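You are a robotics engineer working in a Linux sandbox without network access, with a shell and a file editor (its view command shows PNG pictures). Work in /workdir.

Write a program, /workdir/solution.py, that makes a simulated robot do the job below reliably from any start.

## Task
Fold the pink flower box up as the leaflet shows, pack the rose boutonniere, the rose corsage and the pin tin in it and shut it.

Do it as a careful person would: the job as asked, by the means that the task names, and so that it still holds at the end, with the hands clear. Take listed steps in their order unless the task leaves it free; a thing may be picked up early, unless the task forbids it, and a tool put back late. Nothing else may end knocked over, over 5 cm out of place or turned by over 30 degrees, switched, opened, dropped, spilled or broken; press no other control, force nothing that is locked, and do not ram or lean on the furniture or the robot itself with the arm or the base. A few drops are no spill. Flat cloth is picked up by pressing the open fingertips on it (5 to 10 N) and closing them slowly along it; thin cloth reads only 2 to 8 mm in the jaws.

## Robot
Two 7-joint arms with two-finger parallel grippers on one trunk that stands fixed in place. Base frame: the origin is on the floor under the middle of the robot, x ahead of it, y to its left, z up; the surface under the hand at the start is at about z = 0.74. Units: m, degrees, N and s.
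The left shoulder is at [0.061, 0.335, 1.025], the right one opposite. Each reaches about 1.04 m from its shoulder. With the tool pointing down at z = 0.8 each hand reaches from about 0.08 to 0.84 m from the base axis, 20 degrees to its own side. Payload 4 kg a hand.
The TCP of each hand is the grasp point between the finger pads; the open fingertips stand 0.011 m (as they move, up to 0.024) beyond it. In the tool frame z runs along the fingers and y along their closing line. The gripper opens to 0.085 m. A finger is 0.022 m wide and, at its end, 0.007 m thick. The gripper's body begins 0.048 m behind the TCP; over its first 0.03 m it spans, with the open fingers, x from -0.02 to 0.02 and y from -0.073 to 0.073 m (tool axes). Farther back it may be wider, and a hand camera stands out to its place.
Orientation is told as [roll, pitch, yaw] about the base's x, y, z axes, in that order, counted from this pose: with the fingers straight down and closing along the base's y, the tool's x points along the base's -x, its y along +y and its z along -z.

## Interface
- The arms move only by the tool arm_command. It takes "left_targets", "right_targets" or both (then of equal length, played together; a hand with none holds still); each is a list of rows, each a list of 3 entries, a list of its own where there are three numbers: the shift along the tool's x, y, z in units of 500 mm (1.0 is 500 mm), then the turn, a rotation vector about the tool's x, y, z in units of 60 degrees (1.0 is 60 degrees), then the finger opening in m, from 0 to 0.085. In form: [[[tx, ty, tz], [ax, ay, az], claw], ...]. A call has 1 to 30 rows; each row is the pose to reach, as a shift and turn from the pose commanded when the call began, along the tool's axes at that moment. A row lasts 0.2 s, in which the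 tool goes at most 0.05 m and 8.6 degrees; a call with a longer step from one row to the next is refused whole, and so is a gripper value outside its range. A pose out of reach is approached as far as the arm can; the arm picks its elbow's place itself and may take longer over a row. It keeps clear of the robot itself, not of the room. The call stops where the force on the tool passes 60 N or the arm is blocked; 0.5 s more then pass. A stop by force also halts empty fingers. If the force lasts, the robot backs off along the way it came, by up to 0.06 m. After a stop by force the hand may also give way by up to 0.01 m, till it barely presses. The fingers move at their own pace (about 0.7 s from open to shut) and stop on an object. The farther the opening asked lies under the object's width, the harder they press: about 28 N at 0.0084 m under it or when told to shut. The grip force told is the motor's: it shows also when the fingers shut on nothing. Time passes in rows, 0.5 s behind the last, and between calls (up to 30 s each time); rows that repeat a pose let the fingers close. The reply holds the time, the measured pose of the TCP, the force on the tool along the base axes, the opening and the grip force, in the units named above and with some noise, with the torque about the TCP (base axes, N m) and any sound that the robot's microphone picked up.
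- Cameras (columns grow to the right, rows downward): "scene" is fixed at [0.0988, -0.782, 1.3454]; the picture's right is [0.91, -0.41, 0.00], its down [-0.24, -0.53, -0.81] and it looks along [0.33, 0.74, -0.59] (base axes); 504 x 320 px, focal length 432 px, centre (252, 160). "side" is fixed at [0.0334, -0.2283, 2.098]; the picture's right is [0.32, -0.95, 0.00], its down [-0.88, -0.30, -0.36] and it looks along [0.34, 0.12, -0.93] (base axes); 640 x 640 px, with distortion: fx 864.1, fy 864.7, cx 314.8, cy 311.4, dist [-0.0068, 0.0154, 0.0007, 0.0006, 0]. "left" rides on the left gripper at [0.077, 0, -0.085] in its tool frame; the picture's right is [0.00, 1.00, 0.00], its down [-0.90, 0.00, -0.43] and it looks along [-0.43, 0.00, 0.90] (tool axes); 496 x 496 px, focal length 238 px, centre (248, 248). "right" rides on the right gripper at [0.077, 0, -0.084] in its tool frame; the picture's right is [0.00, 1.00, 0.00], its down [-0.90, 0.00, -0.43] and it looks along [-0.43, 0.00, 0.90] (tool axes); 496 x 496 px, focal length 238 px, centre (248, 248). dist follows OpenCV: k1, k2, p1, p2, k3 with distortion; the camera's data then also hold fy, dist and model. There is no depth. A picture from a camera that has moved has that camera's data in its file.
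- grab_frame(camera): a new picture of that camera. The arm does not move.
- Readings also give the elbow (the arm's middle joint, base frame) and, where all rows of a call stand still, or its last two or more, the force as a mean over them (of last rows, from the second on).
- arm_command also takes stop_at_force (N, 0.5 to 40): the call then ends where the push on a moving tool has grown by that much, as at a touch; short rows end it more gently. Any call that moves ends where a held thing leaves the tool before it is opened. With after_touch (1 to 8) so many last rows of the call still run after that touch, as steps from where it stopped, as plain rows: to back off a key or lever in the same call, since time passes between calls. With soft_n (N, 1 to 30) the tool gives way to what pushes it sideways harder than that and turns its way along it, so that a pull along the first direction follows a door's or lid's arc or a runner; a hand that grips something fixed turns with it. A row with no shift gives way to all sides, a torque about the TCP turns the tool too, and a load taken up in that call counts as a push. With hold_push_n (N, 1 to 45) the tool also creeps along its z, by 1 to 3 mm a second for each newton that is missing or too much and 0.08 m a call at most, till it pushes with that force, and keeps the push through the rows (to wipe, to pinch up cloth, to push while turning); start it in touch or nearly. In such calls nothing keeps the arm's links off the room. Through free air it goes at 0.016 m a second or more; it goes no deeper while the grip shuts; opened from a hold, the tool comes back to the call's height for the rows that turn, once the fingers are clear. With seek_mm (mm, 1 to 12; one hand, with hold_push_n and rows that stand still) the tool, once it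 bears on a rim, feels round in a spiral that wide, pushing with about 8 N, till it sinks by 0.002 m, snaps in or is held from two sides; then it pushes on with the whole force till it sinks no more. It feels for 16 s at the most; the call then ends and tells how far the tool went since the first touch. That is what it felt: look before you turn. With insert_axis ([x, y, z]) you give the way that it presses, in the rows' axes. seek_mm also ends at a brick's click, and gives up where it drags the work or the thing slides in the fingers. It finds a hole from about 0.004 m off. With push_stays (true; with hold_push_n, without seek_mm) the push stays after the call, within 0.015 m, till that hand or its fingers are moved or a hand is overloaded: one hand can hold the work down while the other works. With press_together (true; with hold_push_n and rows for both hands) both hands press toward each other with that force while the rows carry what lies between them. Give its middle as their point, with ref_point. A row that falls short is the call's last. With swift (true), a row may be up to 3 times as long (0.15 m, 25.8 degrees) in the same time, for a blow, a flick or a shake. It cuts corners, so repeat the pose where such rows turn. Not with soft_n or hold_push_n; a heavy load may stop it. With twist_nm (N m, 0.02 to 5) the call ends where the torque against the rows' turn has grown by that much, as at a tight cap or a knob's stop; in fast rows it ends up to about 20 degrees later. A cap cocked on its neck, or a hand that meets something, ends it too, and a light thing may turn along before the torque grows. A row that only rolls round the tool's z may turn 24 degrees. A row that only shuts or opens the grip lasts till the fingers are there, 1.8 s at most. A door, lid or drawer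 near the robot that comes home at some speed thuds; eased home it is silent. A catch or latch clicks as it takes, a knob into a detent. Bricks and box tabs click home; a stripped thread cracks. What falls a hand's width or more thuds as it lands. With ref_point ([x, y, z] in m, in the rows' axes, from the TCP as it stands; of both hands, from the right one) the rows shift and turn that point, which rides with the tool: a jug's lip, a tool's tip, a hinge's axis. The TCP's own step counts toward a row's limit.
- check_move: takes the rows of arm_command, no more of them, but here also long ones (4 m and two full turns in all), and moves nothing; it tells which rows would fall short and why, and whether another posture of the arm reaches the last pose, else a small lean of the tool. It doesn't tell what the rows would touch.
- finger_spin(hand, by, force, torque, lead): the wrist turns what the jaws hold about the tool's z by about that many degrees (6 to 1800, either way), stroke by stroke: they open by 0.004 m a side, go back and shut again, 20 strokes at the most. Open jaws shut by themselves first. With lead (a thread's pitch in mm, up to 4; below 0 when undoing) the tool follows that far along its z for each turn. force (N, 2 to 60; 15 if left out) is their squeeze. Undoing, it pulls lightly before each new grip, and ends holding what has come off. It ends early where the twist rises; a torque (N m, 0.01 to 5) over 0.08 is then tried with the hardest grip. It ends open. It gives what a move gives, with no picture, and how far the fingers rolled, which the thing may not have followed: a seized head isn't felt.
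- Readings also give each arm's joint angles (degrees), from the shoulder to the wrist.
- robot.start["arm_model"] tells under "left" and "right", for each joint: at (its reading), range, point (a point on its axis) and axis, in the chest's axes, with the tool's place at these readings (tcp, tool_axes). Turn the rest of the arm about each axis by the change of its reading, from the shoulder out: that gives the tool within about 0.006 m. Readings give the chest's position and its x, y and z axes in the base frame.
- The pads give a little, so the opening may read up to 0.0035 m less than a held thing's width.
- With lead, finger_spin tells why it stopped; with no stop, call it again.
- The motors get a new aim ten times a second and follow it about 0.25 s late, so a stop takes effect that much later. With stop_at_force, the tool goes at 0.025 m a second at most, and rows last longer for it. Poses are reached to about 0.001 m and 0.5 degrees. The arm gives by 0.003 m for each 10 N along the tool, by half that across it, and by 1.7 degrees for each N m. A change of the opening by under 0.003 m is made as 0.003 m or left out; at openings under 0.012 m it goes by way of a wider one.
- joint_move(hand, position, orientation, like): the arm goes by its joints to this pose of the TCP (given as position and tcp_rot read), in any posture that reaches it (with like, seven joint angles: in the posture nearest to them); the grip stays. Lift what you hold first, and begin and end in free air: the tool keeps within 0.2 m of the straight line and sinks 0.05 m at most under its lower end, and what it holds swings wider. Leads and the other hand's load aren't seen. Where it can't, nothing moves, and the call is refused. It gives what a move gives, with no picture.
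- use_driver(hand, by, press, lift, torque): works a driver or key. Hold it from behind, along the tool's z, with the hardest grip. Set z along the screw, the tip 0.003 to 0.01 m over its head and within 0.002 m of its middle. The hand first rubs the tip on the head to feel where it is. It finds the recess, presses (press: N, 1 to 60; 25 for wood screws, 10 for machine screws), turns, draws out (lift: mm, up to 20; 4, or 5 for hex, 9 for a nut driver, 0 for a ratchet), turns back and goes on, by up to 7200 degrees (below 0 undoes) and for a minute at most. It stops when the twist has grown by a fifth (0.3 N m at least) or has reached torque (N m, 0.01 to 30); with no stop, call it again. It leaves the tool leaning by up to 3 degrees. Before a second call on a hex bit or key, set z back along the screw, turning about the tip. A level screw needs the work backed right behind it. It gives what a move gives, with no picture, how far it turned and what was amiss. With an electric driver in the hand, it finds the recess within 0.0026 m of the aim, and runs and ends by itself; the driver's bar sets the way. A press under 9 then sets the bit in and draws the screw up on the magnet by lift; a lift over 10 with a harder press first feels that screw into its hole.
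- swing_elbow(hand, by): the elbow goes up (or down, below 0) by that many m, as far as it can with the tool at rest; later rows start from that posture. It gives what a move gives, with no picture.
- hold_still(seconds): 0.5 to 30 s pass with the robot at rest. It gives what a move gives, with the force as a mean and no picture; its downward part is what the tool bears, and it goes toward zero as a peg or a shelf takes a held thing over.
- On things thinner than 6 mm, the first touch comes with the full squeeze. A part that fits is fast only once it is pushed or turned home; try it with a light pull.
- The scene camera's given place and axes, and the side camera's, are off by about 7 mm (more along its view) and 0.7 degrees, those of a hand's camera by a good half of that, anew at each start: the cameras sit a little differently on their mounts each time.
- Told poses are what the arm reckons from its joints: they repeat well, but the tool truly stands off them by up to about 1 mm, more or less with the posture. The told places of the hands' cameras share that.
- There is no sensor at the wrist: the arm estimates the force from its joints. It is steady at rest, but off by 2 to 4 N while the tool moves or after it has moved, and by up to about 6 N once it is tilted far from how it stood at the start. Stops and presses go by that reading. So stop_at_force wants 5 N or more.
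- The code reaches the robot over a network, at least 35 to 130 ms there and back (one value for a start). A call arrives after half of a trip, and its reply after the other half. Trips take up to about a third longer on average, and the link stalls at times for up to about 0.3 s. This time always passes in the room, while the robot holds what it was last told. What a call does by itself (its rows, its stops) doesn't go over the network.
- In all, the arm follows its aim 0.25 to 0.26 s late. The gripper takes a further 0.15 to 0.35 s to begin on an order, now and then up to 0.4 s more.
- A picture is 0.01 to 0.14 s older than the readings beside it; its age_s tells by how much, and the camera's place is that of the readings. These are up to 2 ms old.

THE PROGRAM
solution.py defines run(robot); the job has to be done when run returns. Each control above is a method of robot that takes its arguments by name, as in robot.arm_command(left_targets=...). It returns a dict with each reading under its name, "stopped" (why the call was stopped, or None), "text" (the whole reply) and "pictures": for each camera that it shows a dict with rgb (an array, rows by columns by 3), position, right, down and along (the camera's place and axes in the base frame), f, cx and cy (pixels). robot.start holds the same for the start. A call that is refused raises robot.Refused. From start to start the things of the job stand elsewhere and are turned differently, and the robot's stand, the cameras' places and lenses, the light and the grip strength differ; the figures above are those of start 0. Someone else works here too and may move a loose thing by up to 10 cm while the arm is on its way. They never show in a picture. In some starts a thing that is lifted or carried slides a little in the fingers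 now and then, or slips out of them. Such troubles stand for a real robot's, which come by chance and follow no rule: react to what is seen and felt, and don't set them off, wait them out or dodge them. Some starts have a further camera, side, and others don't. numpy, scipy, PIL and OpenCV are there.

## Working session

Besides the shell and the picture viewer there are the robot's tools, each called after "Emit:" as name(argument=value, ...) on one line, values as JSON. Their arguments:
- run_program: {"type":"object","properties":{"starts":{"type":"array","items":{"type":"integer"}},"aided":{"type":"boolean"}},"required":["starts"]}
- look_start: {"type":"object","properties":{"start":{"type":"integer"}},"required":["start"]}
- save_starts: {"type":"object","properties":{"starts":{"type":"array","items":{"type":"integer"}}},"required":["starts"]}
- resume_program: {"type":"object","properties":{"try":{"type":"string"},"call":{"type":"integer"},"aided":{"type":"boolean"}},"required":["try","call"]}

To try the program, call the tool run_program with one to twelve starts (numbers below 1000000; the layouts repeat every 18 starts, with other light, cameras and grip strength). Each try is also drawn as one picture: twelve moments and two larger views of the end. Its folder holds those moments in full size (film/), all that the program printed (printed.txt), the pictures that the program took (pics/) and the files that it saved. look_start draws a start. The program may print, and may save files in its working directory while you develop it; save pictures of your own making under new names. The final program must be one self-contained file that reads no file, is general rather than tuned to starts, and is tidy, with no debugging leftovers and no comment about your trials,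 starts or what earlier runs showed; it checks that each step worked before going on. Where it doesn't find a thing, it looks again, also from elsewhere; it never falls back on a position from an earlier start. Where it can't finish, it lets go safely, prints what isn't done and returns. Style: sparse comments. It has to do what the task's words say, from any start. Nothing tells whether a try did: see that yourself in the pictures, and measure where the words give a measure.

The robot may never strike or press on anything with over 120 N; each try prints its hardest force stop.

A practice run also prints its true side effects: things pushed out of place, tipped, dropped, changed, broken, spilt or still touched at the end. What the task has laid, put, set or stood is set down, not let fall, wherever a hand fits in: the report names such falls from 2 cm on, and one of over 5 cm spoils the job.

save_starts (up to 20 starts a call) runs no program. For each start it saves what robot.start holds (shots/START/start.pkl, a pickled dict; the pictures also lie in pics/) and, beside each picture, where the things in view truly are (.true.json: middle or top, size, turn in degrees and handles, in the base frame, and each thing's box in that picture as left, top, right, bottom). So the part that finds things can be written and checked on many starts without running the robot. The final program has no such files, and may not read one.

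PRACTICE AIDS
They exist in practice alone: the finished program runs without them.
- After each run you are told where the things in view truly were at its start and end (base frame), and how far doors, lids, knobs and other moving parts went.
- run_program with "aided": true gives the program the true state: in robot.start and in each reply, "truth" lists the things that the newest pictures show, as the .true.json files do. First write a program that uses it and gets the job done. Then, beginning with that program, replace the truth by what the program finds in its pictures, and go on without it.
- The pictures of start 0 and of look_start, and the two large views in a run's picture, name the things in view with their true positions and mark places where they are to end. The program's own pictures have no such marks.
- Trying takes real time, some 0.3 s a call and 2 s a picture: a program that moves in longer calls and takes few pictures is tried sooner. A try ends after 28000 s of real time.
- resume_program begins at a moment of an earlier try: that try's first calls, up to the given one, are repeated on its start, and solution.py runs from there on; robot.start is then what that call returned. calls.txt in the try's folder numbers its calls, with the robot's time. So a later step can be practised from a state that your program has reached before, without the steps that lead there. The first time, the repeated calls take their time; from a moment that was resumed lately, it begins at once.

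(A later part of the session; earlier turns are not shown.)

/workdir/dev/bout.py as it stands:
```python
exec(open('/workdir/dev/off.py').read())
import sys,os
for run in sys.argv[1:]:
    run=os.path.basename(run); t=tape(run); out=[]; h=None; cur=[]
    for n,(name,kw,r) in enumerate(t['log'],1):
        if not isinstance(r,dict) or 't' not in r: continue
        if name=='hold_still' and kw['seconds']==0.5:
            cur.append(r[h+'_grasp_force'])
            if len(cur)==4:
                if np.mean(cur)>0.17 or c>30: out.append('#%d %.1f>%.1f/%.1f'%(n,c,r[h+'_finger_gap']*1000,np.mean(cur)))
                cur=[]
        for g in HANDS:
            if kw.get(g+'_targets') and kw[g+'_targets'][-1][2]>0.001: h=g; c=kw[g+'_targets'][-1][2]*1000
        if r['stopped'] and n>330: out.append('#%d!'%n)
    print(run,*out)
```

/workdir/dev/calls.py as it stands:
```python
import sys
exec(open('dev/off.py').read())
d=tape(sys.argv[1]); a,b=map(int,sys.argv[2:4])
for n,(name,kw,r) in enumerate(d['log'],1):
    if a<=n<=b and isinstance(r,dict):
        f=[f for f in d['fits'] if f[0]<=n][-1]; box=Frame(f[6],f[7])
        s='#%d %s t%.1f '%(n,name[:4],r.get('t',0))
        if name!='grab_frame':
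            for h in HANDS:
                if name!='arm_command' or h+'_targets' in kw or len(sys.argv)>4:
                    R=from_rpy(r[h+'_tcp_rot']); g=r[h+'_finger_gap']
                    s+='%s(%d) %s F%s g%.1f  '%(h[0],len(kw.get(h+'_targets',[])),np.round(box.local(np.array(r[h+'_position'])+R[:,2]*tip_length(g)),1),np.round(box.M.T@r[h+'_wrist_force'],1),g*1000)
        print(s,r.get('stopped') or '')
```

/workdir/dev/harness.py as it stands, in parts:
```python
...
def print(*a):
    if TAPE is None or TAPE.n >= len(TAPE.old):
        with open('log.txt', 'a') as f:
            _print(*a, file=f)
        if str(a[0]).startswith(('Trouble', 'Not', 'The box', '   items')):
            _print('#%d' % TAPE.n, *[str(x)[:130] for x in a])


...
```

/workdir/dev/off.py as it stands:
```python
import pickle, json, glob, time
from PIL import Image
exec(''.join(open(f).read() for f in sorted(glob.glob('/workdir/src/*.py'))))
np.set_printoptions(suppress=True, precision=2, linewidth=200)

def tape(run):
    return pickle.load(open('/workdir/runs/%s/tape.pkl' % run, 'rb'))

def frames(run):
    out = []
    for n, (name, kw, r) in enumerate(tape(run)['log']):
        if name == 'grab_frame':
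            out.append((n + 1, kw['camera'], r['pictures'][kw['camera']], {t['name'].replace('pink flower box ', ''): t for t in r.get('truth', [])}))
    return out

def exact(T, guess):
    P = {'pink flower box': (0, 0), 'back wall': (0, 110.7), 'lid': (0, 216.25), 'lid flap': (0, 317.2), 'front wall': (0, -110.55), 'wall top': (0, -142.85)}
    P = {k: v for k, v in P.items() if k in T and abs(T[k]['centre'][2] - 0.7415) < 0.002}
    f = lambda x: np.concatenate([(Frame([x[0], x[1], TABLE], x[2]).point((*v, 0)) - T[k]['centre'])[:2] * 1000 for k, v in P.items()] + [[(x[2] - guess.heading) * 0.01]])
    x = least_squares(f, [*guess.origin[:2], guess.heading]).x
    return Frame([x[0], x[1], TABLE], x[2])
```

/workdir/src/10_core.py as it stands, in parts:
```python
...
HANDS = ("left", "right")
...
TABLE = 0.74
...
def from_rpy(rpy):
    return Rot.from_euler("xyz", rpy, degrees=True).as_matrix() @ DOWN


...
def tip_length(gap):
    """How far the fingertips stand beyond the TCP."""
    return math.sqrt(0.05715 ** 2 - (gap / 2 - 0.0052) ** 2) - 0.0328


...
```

Emit:
run_program(starts=[201,202,203,204,205,206], aided=false)

```text
start 201: the program ran to its end; ended at 955 s after 566 calls; force stops 0; side effects: none; picture: runs/073_start201/film.png
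truly, at the start (base frame, m): pink flower box middle [0.612, -0.086, 0.741], turned 3.0 degrees; rose boutonniere middle [0.614, -0.345, 0.753], turned 2.0 degrees; pink flower box inside top [0.612, -0.084, 0.743], turned 3.0 degrees; rose corsage middle [0.554, 0.343, 0.755], turned -42.0 degrees; pin tin middle [0.463, -0.372, 0.75], turned -98.0 degrees; pink flower box left back ear middle [0.491, 0.015, 0.741], turned to 0.0 degrees (shut 90.0, open 0.0); pink flower box left lid wing middle [0.496, 0.127, 0.741], turned to 0.0 degrees (shut 90.0, open 0.0); pink flower box lid middle [0.6, 0.13, 0.741], turned to 0.0 degrees (shut 90.0, open 0.0); pink flower box back wall middle [0.606, 0.025, 0.741], turned to -0.0 degrees (shut 90.0, open 0.0); pink flower box left front ear middle [0.503, -0.2, 0.741], turned to -0.0 degrees (shut 90.0, open 0.0); pink flower box left side middle [0.497, -0.092, 0.741], turned to -0.0 degrees (shut 90.0, open 0.0); pink flower box inner wall middle [0.622, -0.261, 0.741], turned to -0.0 degrees (shut 90.0, open 0.0); pink flower box lid flap middle [0.595, 0.231, 0.741], turned to 0.0 degrees (shut 90.0, open 0.0); pink flower box wall top middle [0.62, -0.229, 0.741], turned to -0.0 degrees (shut 90.0, open 0.0); pink flower box front wall middle [0.619, -0.197, 0.741], turned to -0.0 degrees (shut 90.0, open 0.0); pink flower box right lid wing middle [0.704, 0.139, 0.741], turned to 0.0 degrees (shut 90.0, open 0.0)
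truly, at the end (base frame, m): pink flower box middle [0.457, -0.059, 0.741], turned -2.0 degrees; rose boutonniere middle [0.473, -0.057, 0.756], turned -2.0 degrees; pink flower box inside top [0.457, -0.057, 0.743], turned -2.0 degrees; pin tin middle [0.457, -0.01, 0.753], turned 20.0 degrees; pink flower box wall top middle [0.454, -0.138, 0.8], turned to 82.2 degrees (shut 90.0, open 0.0); pink flower box front wall middle [0.454, -0.141, 0.771], turned to 89.6 degrees (shut 90.0, open 0.0); pink flower box left front ear middle [0.397, -0.136, 0.771], turned to 89.6 degrees (shut 90.0, open 0.0); pink flower box lid flap middle [0.455, -0.129, 0.776], turned to 88.0 degrees (shut 90.0, open 0.0); pink flower box inner wall middle [0.454, -0.134, 0.772], turned to 97.1 degrees (shut 90.0, open 0.0); pink flower box back wall middle [0.459, 0.024, 0.771], turned to 87.8 degrees (shut 90.0, open 0.0); pink flower box left back ear middle [0.402, 0.021, 0.771], turned to 89.5 degrees (shut 90.0, open 0.0); pink flower box right front ear middle [0.512, -0.139, 0.771], turned to 89.6 degrees (shut 90.0, open 0.0); pink flower box right back ear middle [0.516, 0.018, 0.771], turned to 89.5 degrees (shut 90.0, open 0.0)
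truly, parts that move: pink flower box left back ear turns from 90 (shut) to 0 (open) degrees: 0 at the start, -73.8 to 147.3 on the way, 89.5 at the end; pink flower box left lid wing turns from 90 (shut) to 0 (open) degrees: 0 at the start, 0 to 156.3 on the way, 92 at the end; pink flower box lid turns from 90 (shut) to 0 (open) degrees: 0 at the start, -0.4 to 91.8 on the way, 91.8 at the end; pink flower box back wall turns from 90 (shut) to 0 (open) degrees: -0 at the start, -0.1 to 90.4 on the way, 87.8 at the end; pink flower box left front ear turns from 90 (shut) to 0 (open) degrees: -0 at the start, -73.9 to 144.9 on the way, 89.6 at the end; pink flower box left side turns from 90 (shut) to 0 (open) degrees: -0 at the start, -0 to 159.7 on the way, 90 at the end; pink flower box inner wall turns from 90 (shut) to 0 (open) degrees: -0 at the start, -0 to 109.2 on the way, 97.1 at the end; pink flower box lid flap turns from 90 (shut) to 0 (open) degrees: 0 at the start, 0 to 117.9 on the way, 88 at the end
#447    items
#482    items
#494 Trouble in packing the pin tin: the pin tin has been moved
#541    items
#566    items
#566 The box is folded, packed and shut.

start 202: the program ran to its end; ended at 914 s after 538 calls; force stops 0; side effects: none; picture: runs/073_start202/film.png
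truly, at the start (base frame, m): pink flower box middle [0.4, -0.045, 0.741], turned -1.0 degrees; rose boutonniere middle [0.478, -0.348, 0.753], turned 6.0 degrees; pink flower box inside top [0.4, -0.044, 0.743], turned -1.0 degrees; rose corsage middle [0.573, 0.391, 0.755], turned 154.0 degrees; pin tin middle [0.27, -0.434, 0.75], turned -97.0 degrees; flower box leaflet middle [0.719, 0.076, 0.873], turned -93.0 degrees; pink flower box inner wall middle [0.396, -0.22, 0.741], turned to -0.0 degrees (shut 90.0, open 0.0); pink flower box wall top middle [0.397, -0.188, 0.741], turned to -0.0 degrees (shut 90.0, open 0.0); pink flower box right back ear middle [0.518, 0.059, 0.741], turned to 0.0 degrees (shut 90.0, open 0.0); pink flower box front wall middle [0.397, -0.156, 0.741], turned to -0.0 degrees (shut 90.0, open 0.0); pink flower box right front ear middle [0.513, -0.156, 0.741], turned to -0.0 degrees (shut 90.0, open 0.0); pink flower box right side middle [0.516, -0.048, 0.741], turned to -0.0 degrees (shut 90.0, open 0.0); pink flower box right lid wing middle [0.51, 0.172, 0.741], turned to 0.0 degrees (shut 90.0, open 0.0); pink flower box back wall middle [0.403, 0.065, 0.741], turned to -0.0 degrees (shut 90.0, open 0.0); pink flower box lid middle [0.406, 0.171, 0.741], turned to 0.0 degrees (shut 90.0, open 0.0); pink flower box left front ear middle [0.282, -0.15, 0.741], turned to -0.0 degrees (shut 90.0, open 0.0)
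truly, at the end (base frame, m): pink flower box middle [0.402, -0.027, 0.741], turned 1.0 degrees; rose boutonniere middle [0.421, -0.025, 0.756], turned 2.0 degrees; pink flower box inside top [0.402, -0.025, 0.743], turned 1.0 degrees; rose corsage middle [0.402, -0.069, 0.758], turned 6.0 degrees; pin tin middle [0.401, 0.025, 0.753], turned 23.0 degrees; pink flower box wall top middle [0.404, -0.105, 0.8], turned to 81.8 degrees (shut 90.0, open 0.0); pink flower box front wall middle [0.404, -0.109, 0.771], turned to 89.6 degrees (shut 90.0, open 0.0); pink flower box lid flap middle [0.404, -0.097, 0.776], turned to 88.0 degrees (shut 90.0, open 0.0); pink flower box back wall middle [0.4, 0.056, 0.771], turned to 87.8 degrees (shut 90.0, open 0.0); pink flower box inner wall middle [0.404, -0.102, 0.772], turned to 97.4 degrees (shut 90.0, open 0.0); pink flower box right front ear middle [0.461, -0.104, 0.771], turned to 89.6 degrees (shut 90.0, open 0.0); pink flower box right back ear middle [0.457, 0.053, 0.771], turned to 89.5 degrees (shut 90.0, open 0.0); pink flower box left front ear middle [0.347, -0.107, 0.771], turned to 89.6 degrees (shut 90.0, open 0.0); pink flower box left back ear middle [0.343, 0.05, 0.771], turned to 89.5 degrees (shut 90.0, open 0.0); pink flower box lid middle [0.402, -0.02, 0.8], turned to 91.8 degrees (shut 90.0, open 0.0)
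truly, parts that move: pink flower box inner wall turns from 90 (shut) to 0 (open) degrees: -0 at the start, -0 to 109.5 on the way, 97.4 at the end; pink flower box wall top turns from 90 (shut) to 0 (open) degrees: -0 at the start, -0 to 97.9 on the way, 81.8 at the end; pink flower box right back ear turns from 90 (shut) to 0 (open) degrees: 0 at the start, -68.2 to 144.8 on the way, 89.5 at the end; pink flower box front wall turns from 90 (shut) to 0 (open) degrees: -0 at the start, -0.1 to 90.4 on the way, 89.6 at the end; pink flower box right front ear turns from 90 (shut) to 0 (open) degrees: -0 at the start, -68.3 to 143.1 on the way, 89.6 at the end; pink flower box right side turns from 90 (shut) to 0 (open) degrees: -0 at the start, -0 to 158 on the way, 89.3 at the end; pink flower box right lid wing turns from 90 (shut) to 0 (open) degrees: 0 at the start, 0 to 156.2 on the way, 91.9 at the end; pink flower box back wall turns from 90 (shut) to 0 (open) degrees: -0 at the start, -0.1 to 90.4 on the way, 87.8 at the end
#438    items
#474    items
#513    items
#538    items
#538 The box is folded, packed and shut.

start 203: the program ran to its end; ended at 944 s after 543 calls; force stops 0; side effects: none; picture: runs/073_start203/film.png
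truly, at the start (base frame, m): pink flower box middle [0.374, 0.155, 0.741], turned -166.0 degrees; rose boutonniere middle [0.636, -0.194, 0.753], turned -22.0 degrees; pink flower box inside top [0.374, 0.154, 0.743], turned -166.0 degrees; rose corsage middle [0.451, 0.417, 0.755], turned 20.0 degrees; pin tin middle [0.405, -0.307, 0.75], turned -27.0 degrees; pink flower box lid flap middle [0.451, -0.152, 0.741], turned to 0.0 degrees (shut 90.0, open 0.0); pink flower box left lid wing middle [0.528, -0.032, 0.741], turned to 0.0 degrees (shut 90.0, open 0.0); pink flower box lid middle [0.426, -0.054, 0.741], turned to 0.0 degrees (shut 90.0, open 0.0); pink flower box right lid wing middle [0.326, -0.083, 0.741], turned to 0.0 degrees (shut 90.0, open 0.0); pink flower box left back ear middle [0.512, 0.079, 0.741], turned to 0.0 degrees (shut 90.0, open 0.0); pink flower box back wall middle [0.401, 0.048, 0.741], turned to -0.0 degrees (shut 90.0, open 0.0); pink flower box left front ear middle [0.46, 0.288, 0.741], turned to -0.0 degrees (shut 90.0, open 0.0); pink flower box left side middle [0.486, 0.184, 0.741], turned to -0.0 degrees (shut 90.0, open 0.0); pink flower box front wall middle [0.347, 0.263, 0.741], turned to -0.0 degrees (shut 90.0, open 0.0); pink flower box wall top middle [0.339, 0.294, 0.741], turned to -0.0 degrees (shut 90.0, open 0.0); pink flower box inner wall middle [0.331, 0.325, 0.741], turned to -0.0 degrees (shut 90.0, open 0.0)
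truly, at the end (base frame, m): pink flower box middle [0.4, 0.099, 0.741], turned 170.0 degrees; rose boutonniere middle [0.419, 0.093, 0.756], turned -10.0 degrees; pink flower box inside top [0.399, 0.098, 0.743], turned 170.0 degrees; rose corsage middle [0.406, 0.136, 0.758], turned -5.0 degrees; pin tin middle [0.393, 0.053, 0.753], turned 92.0 degrees; pink flower box wall top middle [0.413, 0.176, 0.8], turned to 82.0 degrees (shut 90.0, open 0.0); pink flower box front wall middle [0.414, 0.18, 0.771], turned to 89.6 degrees (shut 90.0, open 0.0); pink flower box right front ear middle [0.357, 0.186, 0.771], turned to 89.6 degrees (shut 90.0, open 0.0); pink flower box lid flap middle [0.412, 0.168, 0.776], turned to 87.9 degrees (shut 90.0, open 0.0); pink flower box inner wall middle [0.413, 0.173, 0.772], turned to 97.2 degrees (shut 90.0, open 0.0); pink flower box left front ear middle [0.47, 0.166, 0.771], turned to 89.6 degrees (shut 90.0, open 0.0); pink flower box left back ear middle [0.442, 0.012, 0.771], turned to 89.5 degrees (shut 90.0, open 0.0); pink flower box back wall middle [0.385, 0.018, 0.771], turned to 87.8 degrees (shut 90.0, open 0.0); pink flower box lid middle [0.398, 0.092, 0.8], turned to 91.8 degrees (shut 90.0, open 0.0)
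truly, parts that move: pink flower box lid flap turns from 90 (shut) to 0 (open) degrees: 0 at the start, 0 to 118.1 on the way, 87.9 at the end; pink flower box left lid wing turns from 90 (shut) to 0 (open) degrees: 0 at the start, 0 to 157.1 on the way, 92.4 at the end; pink flower box lid turns from 90 (shut) to 0 (open) degrees: 0 at the start, -0.4 to 91.8 on the way, 91.8 at the end; pink flower box right lid wing turns from 90 (shut) to 0 (open) degrees: 0 at the start, 0 to 158.4 on the way, 93.2 at the end; pink flower box left back ear turns from 90 (shut) to 0 (open) degrees: 0 at the start, -69 to 142.4 on the way, 89.5 at the end; pink flower box back wall turns from 90 (shut) to 0 (open) degrees: -0 at the start, -0 to 90.4 on the way, 87.8 at the end; pink flower box left front ear turns from 90 (shut) to 0 (open) degrees: -0 at the start, -69 to 145.1 on the way, 89.6 at the end; pink flower box left side turns from 90 (shut) to 0 (open) degrees: -0 at the start, -0 to 158.2 on the way, 89.3 at the end
#442    items
#478    items
#517    items
#543    items
#543 The box is folded, packed and shut.

start 204: the program ran to its end; ended at 1093 s after 633 calls; force stops 0; side effects: none; picture: runs/073_start204/film.png
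truly, at the start (base frame, m): pink flower box middle [0.377, -0.125, 0.741], turned 19.0 degrees; rose boutonniere middle [0.381, -0.398, 0.753], turned -16.0 degrees; pink flower box inside top [0.377, -0.123, 0.743], turned 19.0 degrees; rose corsage middle [0.657, 0.313, 0.755], turned 104.0 degrees; pin tin middle [0.47, -0.344, 0.75], turned 8.0 degrees; pink flower box back wall middle [0.342, -0.02, 0.741], turned to -0.0 degrees (shut 90.0, open 0.0); pink flower box inner wall middle [0.433, -0.29, 0.741], turned to -0.0 degrees (shut 90.0, open 0.0); pink flower box right back ear middle [0.452, 0.014, 0.741], turned to 0.0 degrees (shut 90.0, open 0.0); pink flower box wall top middle [0.423, -0.26, 0.741], turned to -0.0 degrees (shut 90.0, open 0.0); pink flower box lid middle [0.308, 0.08, 0.741], turned to -0.0 degrees (shut 90.0, open 0.0); pink flower box right lid wing middle [0.406, 0.117, 0.741], turned to 0.0 degrees (shut 90.0, open 0.0); pink flower box front wall middle [0.412, -0.23, 0.741], turned to -0.0 degrees (shut 90.0, open 0.0); pink flower box right front ear middle [0.521, -0.19, 0.741], turned to -0.0 degrees (shut 90.0, open 0.0); pink flower box right side middle [0.487, -0.088, 0.741], turned to -0.0 degrees (shut 90.0, open 0.0); pink flower box left back ear middle [0.233, -0.059, 0.741], turned to 0.0 degrees (shut 90.0, open 0.0); pink flower box left lid wing middle [0.208, 0.05, 0.741], turned to 0.0 degrees (shut 90.0, open 0.0)
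truly, at the end (base frame, m): pink flower box middle [0.385, -0.02, 0.741], turned 3.0 degrees; rose boutonniere middle [0.404, -0.017, 0.756], turned 2.0 degrees; pink flower box inside top [0.385, -0.018, 0.743], turned 3.0 degrees; rose corsage middle [0.385, -0.058, 0.758], turned 7.0 degrees; pin tin middle [0.382, 0.03, 0.753], turned 128.0 degrees; pink flower box wall top middle [0.388, -0.098, 0.8], turned to 82.0 degrees (shut 90.0, open 0.0); pink flower box front wall middle [0.389, -0.101, 0.771], turned to 89.6 degrees (shut 90.0, open 0.0); pink flower box lid flap middle [0.388, -0.09, 0.776], turned to 88.0 degrees (shut 90.0, open 0.0); pink flower box right back ear middle [0.438, 0.061, 0.771], turned to 89.5 degrees (shut 90.0, open 0.0); pink flower box right front ear middle [0.446, -0.095, 0.771], turned to 89.6 degrees (shut 90.0, open 0.0); pink flower box inner wall middle [0.388, -0.094, 0.772], turned to 97.2 degrees (shut 90.0, open 0.0); pink flower box back wall middle [0.381, 0.063, 0.771], turned to 87.8 degrees (shut 90.0, open 0.0); pink flower box left front ear middle [0.331, -0.101, 0.771], turned to 89.6 degrees (shut 90.0, open 0.0); pink flower box left back ear middle [0.324, 0.056, 0.771], turned to 89.5 degrees (shut 90.0, open 0.0)
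truly, parts that move: pink flower box back wall turns from 90 (shut) to 0 (open) degrees: -0 at the start, -0 to 90.4 on the way, 87.8 at the end; pink flower box inner wall turns from 90 (shut) to 0 (open) degrees: -0 at the start, -0 to 109.2 on the way, 97.2 at the end; pink flower box right back ear turns from 90 (shut) to 0 (open) degrees: 0 at the start, -68.3 to 145.1 on the way, 89.5 at the end; pink flower box wall top turns from 90 (shut) to 0 (open) degrees: -0 at the start, -0 to 98.3 on the way, 82 at the end; pink flower box lid turns from 90 (shut) to 0 (open) degrees: -0 at the start, -0.5 to 91.8 on the way, 91.7 at the end; pink flower box right lid wing turns from 90 (shut) to 0 (open) degrees: 0 at the start, 0 to 157.1 on the way, 92.1 at the end; pink flower box front wall turns from 90 (shut) to 0 (open) degrees: -0 at the start, -0 to 90.5 on the way, 89.6 at the end; pink flower box right front ear turns from 90 (shut) to 0 (open) degrees: -0 at the start, -68.3 to 144.2 on the way, 89.6 at the end
#71 Trouble in folding a side up: the card hasn't stayed as it was folded
#116 Trouble in folding a side up: the card hasn't stayed as it was folded
#537    items
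#573    items
#608    items
#633    items
#633 The box is folded, packed and shut.

start 205: the program ran to its end; ended at 953 s after 538 calls; force stops 0; side effects: none; picture: runs/073_start205/film.png
truly, at the start (base frame, m): pink flower box middle [0.395, -0.09, 0.741], turned -32.0 degrees; rose boutonniere middle [0.52, -0.277, 0.753], turned -27.0 degrees; pink flower box inside top [0.396, -0.089, 0.743], turned -32.0 degrees; rose corsage middle [0.495, 0.359, 0.755], turned 99.0 degrees; pin tin middle [0.37, -0.368, 0.75], turned -1.0 degrees; pink flower box right front ear middle [0.435, -0.243, 0.741], turned to -0.0 degrees (shut 90.0, open 0.0); pink flower box lid flap middle [0.563, 0.178, 0.741], turned to 0.0 degrees (shut 90.0, open 0.0); pink flower box lid middle [0.509, 0.093, 0.741], turned to 0.0 degrees (shut 90.0, open 0.0); pink flower box left lid wing middle [0.423, 0.151, 0.741], turned to 0.0 degrees (shut 90.0, open 0.0); pink flower box right side middle [0.493, -0.152, 0.741], turned to -0.0 degrees (shut 90.0, open 0.0); pink flower box right lid wing middle [0.6, 0.04, 0.741], turned to 0.0 degrees (shut 90.0, open 0.0); pink flower box back wall middle [0.453, 0.004, 0.741], turned to -0.0 degrees (shut 90.0, open 0.0); pink flower box left back ear middle [0.354, 0.062, 0.741], turned to 0.0 degrees (shut 90.0, open 0.0); pink flower box right back ear middle [0.55, -0.06, 0.741], turned to 0.0 degrees (shut 90.0, open 0.0); pink flower box front wall middle [0.336, -0.184, 0.741], turned to -0.0 degrees (shut 90.0, open 0.0); pink flower box wall top middle [0.319, -0.212, 0.741], turned to -0.0 degrees (shut 90.0, open 0.0)
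truly, at the end (base frame, m): pink flower box middle [0.421, -0.054, 0.741], turned -2.0 degrees; rose boutonniere middle [0.439, -0.051, 0.756], turned -1.0 degrees; pink flower box inside top [0.421, -0.052, 0.743], turned -2.0 degrees; rose corsage middle [0.417, -0.093, 0.758], turned 3.0 degrees; pin tin middle [0.422, -0.004, 0.753], turned 119.0 degrees; pink flower box wall top middle [0.419, -0.133, 0.8], turned to 81.0 degrees (shut 90.0, open 0.0); pink flower box front wall middle [0.419, -0.136, 0.771], turned to 89.6 degrees (shut 90.0, open 0.0); pink flower box back wall middle [0.424, 0.029, 0.771], turned to 87.8 degrees (shut 90.0, open 0.0); pink flower box lid flap middle [0.419, -0.124, 0.776], turned to 88.0 degrees (shut 90.0, open 0.0); pink flower box inner wall middle [0.419, -0.129, 0.772], turned to 98.2 degrees (shut 90.0, open 0.0); pink flower box right front ear middle [0.476, -0.134, 0.771], turned to 89.6 degrees (shut 90.0, open 0.0); pink flower box left back ear middle [0.366, 0.026, 0.771], turned to 89.5 degrees (shut 90.0, open 0.0); pink flower box left front ear middle [0.362, -0.131, 0.771], turned to 89.6 degrees (shut 90.0, open 0.0); pink flower box right back ear middle [0.481, 0.023, 0.771], turned to 89.5 degrees (shut 90.0, open 0.0); pink flower box lid middle [0.421, -0.047, 0.8], turned to 91.8 degrees (shut 90.0, open 0.0)
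truly, parts that move: pink flower box right front ear turns from 90 (shut) to 0 (open) degrees: -0 at the start, -68.3 to 144.5 on the way, 89.6 at the end; pink flower box lid flap turns from 90 (shut) to 0 (open) degrees: 0 at the start, 0 to 115.5 on the way, 88 at the end; pink flower box lid turns from 90 (shut) to 0 (open) degrees: 0 at the start, -0.5 to 91.8 on the way, 91.8 at the end; pink flower box left lid wing turns from 90 (shut) to 0 (open) degrees: 0 at the start, 0 to 155.6 on the way, 91.6 at the end; pink flower box right side turns from 90 (shut) to 0 (open) degrees: -0 at the start, -0 to 158 on the way, 89.6 at the end; pink flower box right lid wing turns from 90 (shut) to 0 (open) degrees: 0 at the start, 0 to 155.6 on the way, 91.4 at the end; pink flower box back wall turns from 90 (shut) to 0 (open) degrees: -0 at the start, -0 to 90.4 on the way, 87.8 at the end; pink flower box left back ear turns from 90 (shut) to 0 (open) degrees: 0 at the start, -74.4 to 145.4 on the way, 89.5 at the end
#438    items
#473    items
#512    items
#538    items
#538 The box is folded, packed and shut.

start 206: the program ran to its end; ended at 951 s after 534 calls; force stops 0; side effects: none; picture: runs/073_start206/film.png
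truly, at the start (base frame, m): pink flower box middle [0.411, -0.052, 0.741], turned 0.0 degrees; rose boutonniere middle [0.519, -0.305, 0.753], turned 22.0 degrees; pink flower box inside top [0.411, -0.05, 0.743], turned 0.0 degrees; rose corsage middle [0.341, 0.386, 0.755], turned -78.0 degrees; pin tin middle [0.298, -0.32, 0.75], turned -146.0 degrees; pink flower box right lid wing middle [0.514, 0.169, 0.741], turned to 0.0 degrees (shut 90.0, open 0.0); flower box leaflet middle [0.691, 0.012, 0.873], turned -81.0 degrees; pink flower box right back ear middle [0.526, 0.057, 0.741], turned to 0.0 degrees (shut 90.0, open 0.0); pink flower box lid middle [0.409, 0.165, 0.741], turned to 0.0 degrees (shut 90.0, open 0.0); pink flower box back wall middle [0.41, 0.059, 0.741], turned to -0.0 degrees (shut 90.0, open 0.0); pink flower box lid flap middle [0.409, 0.265, 0.741], turned to 0.0 degrees (shut 90.0, open 0.0); pink flower box right side middle [0.527, -0.051, 0.741], turned to -0.0 degrees (shut 90.0, open 0.0); pink flower box left lid wing middle [0.305, 0.167, 0.741], turned to 0.0 degrees (shut 90.0, open 0.0); pink flower box inner wall middle [0.412, -0.227, 0.741], turned to -0.0 degrees (shut 90.0, open 0.0); pink flower box left back ear middle [0.295, 0.055, 0.741], turned to 0.0 degrees (shut 90.0, open 0.0); pink flower box wall top middle [0.412, -0.195, 0.741], turned to -0.0 degrees (shut 90.0, open 0.0)
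truly, at the end (base frame, m): pink flower box middle [0.396, -0.028, 0.741], turned 2.0 degrees; rose boutonniere middle [0.415, -0.028, 0.756], turned 3.0 degrees; pink flower box inside top [0.396, -0.027, 0.743], turned 2.0 degrees; rose corsage middle [0.4, -0.068, 0.758], turned -173.0 degrees; pin tin middle [0.395, 0.026, 0.753], turned -26.0 degrees; pink flower box wall top middle [0.399, -0.107, 0.8], turned to 81.3 degrees (shut 90.0, open 0.0); pink flower box front wall middle [0.4, -0.11, 0.771], turned to 89.6 degrees (shut 90.0, open 0.0); pink flower box back wall middle [0.393, 0.054, 0.771], turned to 87.8 degrees (shut 90.0, open 0.0); pink flower box right back ear middle [0.45, 0.052, 0.771], turned to 89.5 degrees (shut 90.0, open 0.0); pink flower box lid flap middle [0.399, -0.098, 0.776], turned to 88.0 degrees (shut 90.0, open 0.0); pink flower box inner wall middle [0.399, -0.103, 0.772], turned to 97.9 degrees (shut 90.0, open 0.0); pink flower box right front ear middle [0.457, -0.104, 0.771], turned to 89.6 degrees (shut 90.0, open 0.0); pink flower box left front ear middle [0.342, -0.109, 0.771], turned to 89.6 degrees (shut 90.0, open 0.0); pink flower box left back ear middle [0.336, 0.048, 0.771], turned to 89.5 degrees (shut 90.0, open 0.0); pink flower box lid middle [0.396, -0.021, 0.8], turned to 91.8 degrees (shut 90.0, open 0.0)
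truly, parts that move: pink flower box right lid wing turns from 90 (shut) to 0 (open) degrees: 0 at the start, 0 to 155.2 on the way, 91.3 at the end; pink flower box right back ear turns from 90 (shut) to 0 (open) degrees: 0 at the start, -69.5 to 143.8 on the way, 89.5 at the end; pink flower box lid turns from 90 (shut) to 0 (open) degrees: 0 at the start, -1.3 to 91.8 on the way, 91.8 at the end; pink flower box back wall turns from 90 (shut) to 0 (open) degrees: -0 at the start, -0 to 90.4 on the way, 87.8 at the end; pink flower box lid flap turns from 90 (shut) to 0 (open) degrees: 0 at the start, 0 to 116.9 on the way, 88 at the end; pink flower box right side turns from 90 (shut) to 0 (open) degrees: -0 at the start, -0 to 158.4 on the way, 89.3 at the end; pink flower box left lid wing turns from 90 (shut) to 0 (open) degrees: 0 at the start, 0 to 154.4 on the way, 91 at the end; pink flower box inner wall turns from 90 (shut) to 0 (open) degrees: -0 at the start, -0 to 109.8 on the way, 97.9 at the end
#431    items
#470    items
#509    items
#534    items
#534 The box is folded, packed and shut.
```

```bash
cd /workdir; for r in runs/073_*; do echo $r $(grep -h bare $r/log.txt | awk '{print $3}'); done; python3 dev/bout.py runs/073_* | cut -c1-260; sed -n 1,26p runs/073_start204/log.txt | cut -c1-150; cat dev/c.sh; ls runs/073_start204 runs/073_start204/pics | head -30
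```

```text
runs/073_start201 0.03 0.03 0.01 0.01 1.00 0.03 0.05
runs/073_start202 0.03 0.03 0.00 0.01 0.02 0.03
runs/073_start203 0.03 0.05 0.00 0.01 0.03 0.06
runs/073_start204 0.04 0.06 0.00 0.01 0.04 0.05
runs/073_start205 0.02 0.03 0.00 0.01 0.02 0.04
runs/073_start206 0.04 0.06 0.01 0.01 0.02 0.04
073_start201 #418 11.5>11.6/0.5 #424 11.2>11.6/0.3 #430 10.9>11.2/1.5 #442 10.9>11.2/1.2 #466 43.5>47.6/9.4 #477 43.5>46.8/8.5 #525 44.0>49.6/20.2 #536 44.0>49.6/20.1
073_start202 #410 11.2>11.1/1.0 #416 10.9>11.5/0.5 #422 10.6>11.1/2.1 #433 10.6>11.1/1.9 #457 43.5>46.0/8.8 #469 43.5>46.0/8.8 #497 44.0>49.6/22.0 #508 44.0>49.6/22.0
073_start203 #413 11.2>11.2/0.5 #419 10.9>11.5/0.5 #425 10.6>11.2/1.6 #437 10.6>11.2/2.3 #462 43.5>47.5/10.3 #473 43.5>47.3/10.4 #501 44.0>49.5/20.0 #512 44.0>49.5/19.9
073_start204 #509 11.2>11.2/1.1 #515 10.9>11.6/0.3 #521 10.6>11.2/2.2 #532 10.6>11.2/2.0 #556 43.5>47.2/12.2 #568 43.5>47.2/12.2 #592 44.0>49.7/21.5 #603 44.0>49.7/21.2
073_start205 #410 11.2>11.2/0.6 #416 10.9>11.5/0.4 #422 10.6>11.2/1.3 #433 10.6>11.2/1.2 #457 43.5>48.0/6.9 #468 43.5>48.0/7.1 #496 44.0>49.6/20.2 #507 44.0>49.6/20.2
073_start206 #403 11.5>11.3/0.6 #409 11.2>11.7/0.3 #415 10.9>11.3/1.3 #426 10.9>11.3/1.3 #454 43.5>47.6/10.3 #465 43.5>47.6/10.1 #493 44.0>49.1/18.2 #504 44.0>49.1/18.2
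#0 t=0 finding the blank
  #12 fit2 0.57 [ 0.376 -0.134] 108.6 | T 
  #22 fit8 0.99 [ 0.378 -0.124] 108.7 | T  [-1.7  2.2  5.5 -0.1  0.4 -0. ] [-3.1 -1.  -7.9  0.  -0.5 -0.3]
#22 t=47 laying the blank within reach
  plan [ 0.4  -0.02] 90.0 27 edge 0.244
  #27 fit2 0.95 [ 0.378 -0.125] 108.8 | T 
  plan [ 0.4  -0.02] 90.0 27 edge 0.244
  #40 fit2 1.00 [ 0.393 -0.026] 92.5 | T 
#40 t=77 folding a side up
  #46 fit2 0.98 [ 0.393 -0.027] 92.4 | T 
  #52 fit1 1.00 [ 0.393 -0.027] 92.5 | T 
  #68 out 5969/6175 | T 
  #71 out 1754/2308 | T 
Trouble in folding a side up: the card hasn't stayed as it was folded
  #80 fit2 0.97 [ 0.389 -0.023] 92.2 | T 
  #85 fit2 1.00 [ 0.388 -0.023] 92.5 | T 
  #90 fit1 0.99 [ 0.389 -0.023] 92.3 | T 
  #113 out 5966/6197 | T 
  #116 out 1766/2318 | T 
Trouble in folding a side up: the card hasn't stayed as it was folded
  #125 fit2 0.97 [ 0.385 -0.02 ] 92.1 | T 
  #130 fit2 1.00 [ 0.385 -0.02 ] 92.3 | T 
  #136 fit1 1.00 [ 0.386 -0.02 ] 92.1 | T 
  #160 out 0/6084 | T 
  #163 out 0/2334 | T 
#163 t=296 folding a side up
#!/bin/bash
python3 /workdir/dev/calls.py "$@" | grep -v grab | sed 's/arm_ t[0-9.]* //; s/g0.0//g; s/  */ /g; s/\[ /[/g' | cut -c1-140
runs/073_start204:
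calls.txt
film
film.png
log.txt
pics
printed.txt
solution.py
tape.pkl

runs/073_start204/pics:
000_left.json
000_left.png
000_right.json
000_right.png
000_scene.json
000_scene.png
000_side.json
000_side.png
009_left.json
009_left.png
010_right.json
010_right.png
014_left.json
014_left.png
015_right.json
015_right.png
017_left.json
017_left.png
021_right.json
```

```bash
cd /workdir; cat dev/calls.py | head -30; dev/c.sh 073_start204 50 66; echo; dev/c.sh 073_start204 91 111; echo; dev/c.sh 073_start204 137 153
```

```text
import sys
exec(open('dev/off.py').read())
d=tape(sys.argv[1]); a,b=map(int,sys.argv[2:4])
for n,(name,kw,r) in enumerate(d['log'],1):
    if a<=n<=b and isinstance(r,dict):
        f=[f for f in d['fits'] if f[0]<=n][-1]; box=Frame(f[6],f[7])
        s='#%d %s t%.1f '%(n,name[:4],r.get('t',0))
        if name!='grab_frame':
            for h in HANDS:
                if name!='arm_command' or h+'_targets' in kw or len(sys.argv)>4:
                    R=from_rpy(r[h+'_tcp_rot']); g=r[h+'_finger_gap']
                    s+='%s(%d) %s F%s g%.1f  '%(h[0],len(kw.get(h+'_targets',[])),np.round(box.local(np.array(r[h+'_position'])+R[:,2]*tip_length(g)),1),np.round(box.M.T@r[h+'_wrist_force'],1),g*1000)
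        print(s,r.get('stopped') or '')
#50 l(3) [0.4 5. 6.6] F[4.1 0.3 27.9] 
#51 l(3) [0.1 5. 6.4] F[6. 0.5 31. ] 
#53 r(12) [-157. -0.3 39.9] F[1. -0.9 -0.1] 
#54 r(4) [-157.2 0.1 4.1] F[0.6 -1.3 0.4] 
#55 r(4) [-156.8 0.5 -0.3] F[0.6 -1. -0.3] 
#56 r(3) [-156.9 0.8 -0.4] F[1.2 -0.7 2.1] 
#57 r(3) [-157.8 0.5 -0.5] F[-0.4 -0.3 5. ] 
#58 r(4) [-159.4 0.2 -1.2] F[-13.4 3. 4.4] 
#59 r(11) [-122.1 -0.3 40.2] F[0.5 0.6 -1.8] 
#60 r(6) [-165.5 -45. 28.7] F[0.5 0.3 1.1] 
#61 r(2) [-161.1 -45.4 4.5] F[-0.6 1.4 -1.4] 
#62 r(13) [-103. -44.9 41.4] F[-1.1 0.6 -0.9] 
#63 r(12) [-54.9 -44.7 11.9] F[-0.9 0.5 -1. ] 
#64 hold t122.8 l(0) [-0.2 4.8 6.4] F[5.4 -0.8 31.3] r(0) [-54.8 -44.7 12.3] F[-0.9 0.7 -1. ] 
#65 r(9) [-125.4 -45.4 41.7] F[-0. -0.1 -1.2] 
#66 r(2) [-125.1 -45.2 90.1] F[-1.1 0.4 -1.4] 

#91 r(12) [-158.6 -0.7 39.9] F[0.9 -1.1 0.6] 
#92 r(4) [-157.8 -0.9 4.2] F[-1.2 -0.5 1.4] 
#93 r(4) [-158.2 -0.7 -0.1] F[0.4 -1.1 1.4] 
#94 r(3) [-158.4 -0.7 -1.1] F[0.2 -0.9 1.5] 
#95 r(3) [-158.2 -0.5 -2.4] F[0.5 -1.1 1.2] 
#96 r(3) [-158.1 -0.2 -3.4] F[0.4 -1.3 1.5] 
#97 r(3) [-157.6 -0.9 -4.5] F[0.1 -1.4 1.7] 
#98 r(4) [-156.7 -0.7 -4.2] F[-5.5 -1.2 2.2] 
#99 r(3) [-156.6 -0.7 -4.2] F[-7.7 -1.5 2.8] 
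#100 r(4) [-158. -0.1 -4.1] F[0.5 -1.5 1.4] 
#101 r(3) [-157.9 -0. -0.9] F[0.2 -1. 0.9] 
#102 r(4) [-154.9 -0.4 -0.5] F[-5.5 0. 0.9] 
#103 r(4) [-153.2 -0.3 -0.5] F[-14.4 1.3 2.5] 
#104 r(11) [-123.7 -0.4 43.2] F[-0.5 -1.5 -1.4] 
#105 r(6) [-165.2 -45.9 28.3] F[-0.7 0.7 -1.4] 
#106 r(2) [-161.8 -46.1 4.4] F[0.3 0.9 0.2] 
#107 r(13) [-103.6 -44.8 41.6] F[0.2 -0.8 -3.4] 
#108 r(12) [-55.5 -45.3 12.2] F[0.1 0.1 -0.1] 
#109 hold t204.4 l(0) [-1.3 4.7 6.5] F[4.3 0.6 33. ] r(0) [-55.7 -45.5 12.4] F[0.2 -0. -0.2] 
#110 r(9) [-126.1 -45.8 41.5] F[-0.7 -0.1 -0.7] 
#111 r(2) [-126.7 -45.8 90.3] F[-1.1 -0.3 -1.9] 

#137 r(12) [-158.3 -0.6 39.4] F[1.2 -1.3 1.4] 
#138 r(4) [-158.3 -0.5 4. ] F[0.1 -1.4 0.8] 
#139 r(4) [-158.3 -0.1 -0.3] F[0.2 -1.4 0.9] 
#140 r(3) [-157.6 -1. -1.2] F[0. -1.4 0.9] 
#141 r(3) [-157.7 -0.5 -2.7] F[-0.2 -0.8 1.2] 
#142 r(3) [-157.9 -0.5 -3.5] F[-0. -0.9 1.1] 
#143 r(3) [-158. -0.6 -4.4] F[-0. -0.7 1.4] 
#144 r(3) [-156.7 0.1 -4. ] F[-4. -0.6 1.5] 
#145 r(3) [-156.8 0. -4. ] F[-6.3 -1. 1.6] 
#146 r(4) [-159.2 -0.3 -3.8] F[1.1 -0.5 0.6] 
#147 r(3) [-159.5 -0.1 -0.7] F[1.6 -0.9 0.3] 
#148 r(4) [-152.3 -0.3 -0.7] F[1.6 -0.8 0. ] 
#149 r(4) [-151.6 -0.2 -0.6] F[-7.6 0.8 1.4] 
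#150 r(3) [-151.2 -0.3 -0.5] F[-12.9 1. 2.7] 
#151 r(11) [-128.8 -0.4 44.1] F[-10.6 -1.4 9.6] 
#152 r(6) [-164.8 -45.5 29. ] F[1.3 -1.9 -0.5] 
#153 r(2) [-161.3 -45.1 4.1] F[1.7 -0.1 -0.2] 
```

```bash
cd /workdir; cat src/25_plan.py; python3 - <<'E'
import glob,re
seen={}
for f in sorted(glob.glob('/workdir/runs/0[67]*/log.txt')):
    s=int(re.search(r'start(\d+)',f)[1]); L=open(f).read().split('\n')
    if not L[0].startswith('#0'): continue
    pl=[l for l in L if l.startswith('  plan')]
    k=[i for i,l in enumerate(L) if 'folding a side up' in l]
    if not k: continue
    fit=[l for l in L[k[0]:] if 'fit2' in l]
    w=[i for i,l in enumerate(L) if 'folding a lid wing' in l]
    fw=[l for l in L[w[0]:] if 'fit2' in l] if w else []
    g=lambda l:re.search(r'\[(.*?)\] (\S+)',l).group(0)
    seen.setdefault(s%18,[]).append((pl[-1][7:] if pl else '-',g(fit[0]) if fit else '',g(fw[0]) if fw else '',sum('Trouble in folding' in l for l in L)))
for k in sorted(seen): print(k,*seen[k][-1][:3],[x[3] for x in seen[k]])
E
```

```text
class Ground:
    """Where the table is bare, the blank's own place included."""

    def __init__(self, views, box):
        self.chart = Chart((-0.1, -1.0), (1.3, 1.0), 0.004)
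        x = self.chart.points[..., 0]
        votes = 0
        for view in views:
            steepness = (view.position[2] - TABLE) / np.linalg.norm(self.chart.points - view.position, axis=2)
            votes = votes + self.chart.lay(view, view.clear * (view.green - 0.7)) * steepness ** 10
        bare = np.uint8(votes > 0)
        blank = cv2.dilate(self.chart.cover(box.point(points) for points in slabs({}).values()), np.ones((5, 5)))
        self.edge = np.percentile(x[cv2.morphologyEx(bare, cv2.MORPH_OPEN, np.ones((7, 7))) > 0], 0.3)
        free = cv2.morphologyEx(bare | blank | (x < self.edge + 0.02), cv2.MORPH_CLOSE, np.ones((3, 3)))
        self.distance = cv2.distanceTransform(free, cv2.DIST_L2, 5) * 4

    def room(self, points):
        """The distance to the nearest thing, in mm."""
        index = np.clip(np.int32(self.chart.index(points) + 0.5), 0, np.array(self.distance.shape[::-1]) - 1)
        return self.distance[index[..., 1], index[..., 0]]


OUTLINE = np.array([(*np.add(np.multiply(a, 1 - k), np.multiply(b, k)), 0) for *_, corners in PANELS.values()
                    for a, b in zip(corners, corners[1:] + corners[:1]) for k in (0, 0.25, 0.5, 0.75)])
# Where fingers go down beside the blank: X, Y and the room that they need.
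LANDINGS = np.array([(0, -222, 30), (0, 362, 30), (-160, 0, 30), (-160, -50, 30), (160, 0, 50), (160, -50, 50),
                     (-150, 230, 40), (150, 235, 50)])
# The nearest and farthest places that the hand from the front and the hand from the lid have to reach.
REACHED = np.array([[(-160, -45, 0), (-125, -135, 0), (160, 0, 0), (0, 170, 0)],
                    [(-125, 135, 0), (0, 400, 0), (150, 215, 0), (60, 20, 0)]])


def plan_slide(ground, box, shoulders):
    """The places through which to slide the blank so that the hands have room and reach all round it; none if it lies well."""
    side = np.sign(box.heading)

    def cost(origins, heading):
        def at(points):
            return origins[:, None] + Frame((0, 0, 0), heading).point(points)

        cramped = np.hstack([16 - ground.room(at(OUTLINE)), LANDINGS[:, 2] - ground.room(at(LANDINGS * (1, 1, 0)))])
        spans = np.hstack([np.linalg.norm((at(points) - s)[..., :2], axis=2) for points, s in zip(REACHED, shoulders)])
        strained = np.maximum(FOLDED - spans, spans - STRETCHED) + 0.015
        x, y, _ = origins.T
        faults = [cramped.max(1), 500 * strained.max(1), 1000 * (ground.edge + 0.105 - x)]
        return np.maximum(faults, 0).sum(0) + ((x - 0.45) / 0.05) ** 2 + ((side * y + 0.06) / 0.05) ** 2 + ((side * heading - 90) / 8) ** 2

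    origins = Chart((0.34, -0.2), (0.63, 0.2), 0.01).points.reshape(-1, 3)
    goals = [(c, origin, heading) for heading in side * np.arange(78, 103, 6) for c, origin in zip(cost(origins, heading), origins)]
    limit = cost(box.origin[None], box.heading)[0] - 2.5
    needed = min(12, ground.room(box.point(OUTLINE)).min() - 1)
    for c, origin, heading in sorted(goals, key=lambda goal: goal[0])[:400]:
        goal = Frame(origin, heading)
        n = math.ceil(np.linalg.norm(origin - box.origin) / 0.008 + abs(wrap(heading - box.heading)) / 1.5) + 2
        if c > limit or n < 6:
            break
        for early, late in ((1, 1), (2, 1), (1, 2)):
            way = [box.toward(goal, min(1, k * early), min(1, k * late)) for k in np.linspace(0, 1, n)[1:]]
            if all(ground.room(place.point(OUTLINE)).min() >= needed for place in way):
                return way
    return []
0 [ 0.45 -0.06] 90.0 18 edge 0.244 [ 0.449 -0.061] 89.3 [ 0.448 -0.064] 89.2 [0, 0]
1 [0.46 0.  ] 90.0 24 edge 0.344 [0.468 0.   ] 87.3 [0.46  0.005] 87.6 [0, 1]
2 [0.45 0.08] -90.0 39 edge 0.340 [0.459 0.081] -87.4 [0.454 0.082] -88.1 [0, 4, 0]
3 [ 0.45 -0.06] 90.0 24 edge 0.344 [ 0.456 -0.059] 88.0 [ 0.454 -0.061] 88.1 [0, 4, 0, 0, 0, 0]
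4 [ 0.4  -0.02] 90.0 6 edge 0.192 [ 0.4   -0.023] 90.8 [ 0.398 -0.025] 90.9 [0, 0]
5 [0.41 0.09] -102.0 28 edge 0.244 [0.4   0.091] -100.4 [0.399 0.091] -100.3 [0, 0]
6 [ 0.4  -0.02] 90.0 27 edge 0.244 [ 0.393 -0.027] 92.4 [ 0.384 -0.019] 92.8 [0, 2]
7 [ 0.42 -0.04] 90.0 30 edge 0.244 [ 0.423 -0.039] 87.9 [ 0.42  -0.042] 87.8 [0, 0]
8 [0.39 0.  ] 90.0 9 edge 0.192 [ 0.391 -0.003] 90.6 [ 0.391 -0.005] 91.6 [0, 0, 0]
9 [ 0.41 -0.09] 84.0 5 edge 0.188 [ 0.399 -0.089] 82.9 [ 0.397 -0.091] 83.0 [0]
10 [ 0.45 -0.11] 96.0 10 edge 0.344 [ 0.454 -0.108] 94.9 [ 0.452 -0.109] 95.0 [0]
11 [ 0.45 -0.05] 90.0 21 edge 0.340 [ 0.455 -0.05 ] 88.2 [ 0.454 -0.052] 88.1 [0]
12 [0.44 0.08] -96.0 5 edge 0.244 [0.434 0.072] -98.8 [0.435 0.076] -98.8 [0]
13 [ 0.43 -0.06] 96.0 5 edge 0.244 [ 0.43  -0.063] 96.8 [ 0.429 -0.064] 97.1 [0, 0, 0]
14 [ 0.45 -0.06] 90.0 33 edge 0.292 [ 0.455 -0.06 ] 88.4 [ 0.451 -0.061] 88.4 [0]
15 [ 0.45 -0.06] 90.0 29 edge 0.344 [ 0.456 -0.061] 88.0 [ 0.453 -0.06 ] 88.2 [0]
16 [0.49 0.19] -96.0 23 edge 0.344 [0.49  0.192] -96.8 [0.488 0.191] -97.3 [0]
17 [0.5  0.06] -89.99999999999999 19 edge 0.392 [0.507 0.06 ] -88.0 [0.504 0.063] -88.8 [0, 0]
```

```bash
cd /workdir; cat > /tmp/a.py <<'E'
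exec(open('/workdir/dev/off.py').read())
import glob,os
for run in sorted(glob.glob('/workdir/runs/06[68]*')+glob.glob('/workdir/runs/07[23]*')):
    run=os.path.basename(run); d=tape(run); L=open('/workdir/runs/%s/log.txt'%run).read().split('\n')
    marks=[(int(l.split()[0][1:]),' '.join(l.split()[2:])) for l in L if l.startswith('#') and ' t=' in l]
    out=[]
    for n,(name,kw,r) in enumerate(d['log'],1):
        if name!='arm_command' or kw.get('stop_at_force')!=9: continue
        what=[m for k,m in marks if k<n][-1]
        if not ('side' in what or 'wing' in what): continue
        h=[h for h in HANDS if h+'_targets' in kw][0]
        def tip(r): 
            R=from_rpy(r[h+'_tcp_rot']); return (np.array(r[h+'_position'])+R[:,2]*tip_length(0)-[0,0,TABLE])*1000, R
        if not 2.5<tip(r)[0][2]<6.5: continue
        m=n
        while np.linalg.norm((tip(d['log'][m][2])[0]-tip(r)[0])[:2])<1.8 and abs(d['log'][m][2][h+'_wrist_force'][0]-r[h+'_wrist_force'][0])<3.5: m+=1
        q=d['log'][m-1][2]; p,R=tip(q)
        out.append('%.1f/%.0f'%(p[2]-11*np.linalg.norm(R[:2,2]),q[h+'_wrist_force'][2]-r[h+'_wrist_force'][2]))
    print(run[9:],*out,end=' | ')
E
python3 /tmp/a.py
```

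```text
10 -4.7/0 -0.1/3 -4.7/-1 -0.1/4 | 11 -4.0/0 -0.6/2 -4.5/0 -0.1/4 | 13 -0.2/3 -0.3/4 -0.1/3 0.1/7 | 16 -0.6/4 -0.5/3 -4.3/2 -0.4/2 | 2 -4.7/2 -0.3/2 -3.8/2 -0.2/4 | 3 -4.2/2 -0.3/2 -5.0/-2 -0.4/2 | 4 -0.1/3 -0.0/3 -0.0/4 -0.1/4 | 0 -0.2/2 -0.2/2 -0.3/3 -0.4/3 | 13 -0.4/3 -0.1/2 -0.3/4 -0.2/2 | 14 -0.2/3 -0.2/3 -0.4/2 -0.3/3 | 15 -4.3/0 -0.4/3 -4.6/0 -0.1/3 | 17 -3.4/2 -0.4/2 -4.4/3 -0.4/2 | 3 -4.5/1 -0.5/3 -5.5/-2 -0.6/2 | 0 -0.4/3 -0.4/3 -0.3/2 -0.2/4 | 13 -0.1/3 -0.1/3 -0.1/2 -0.3/4 | 17 -3.9/0 -0.3/3 -4.8/-0 -0.3/2 | 3 -4.3/-0 -0.5/3 -4.8/-1 -0.4/4 | 8 -0.5/3 -0.8/3 -0.8/2 -0.3/2 | 201 -4.3/1 -0.3/3 -4.8/-1 -0.4/2 | 202 -1.1/4 -1.0/3 -1.2/3 -0.2/2 | 203 -0.1/3 -0.4/2 -4.5/0 -0.7/4 | 204 -0.5/5 -4.6/0 -4.4/1 -0.3/3 -4.3/-0 0.4/6 | 205 -0.5/3 -0.4/3 -0.2/2 -0.3/2 | 206 -0.3/3 -0.3/2 -0.4/3 -0.9/3 | 
```

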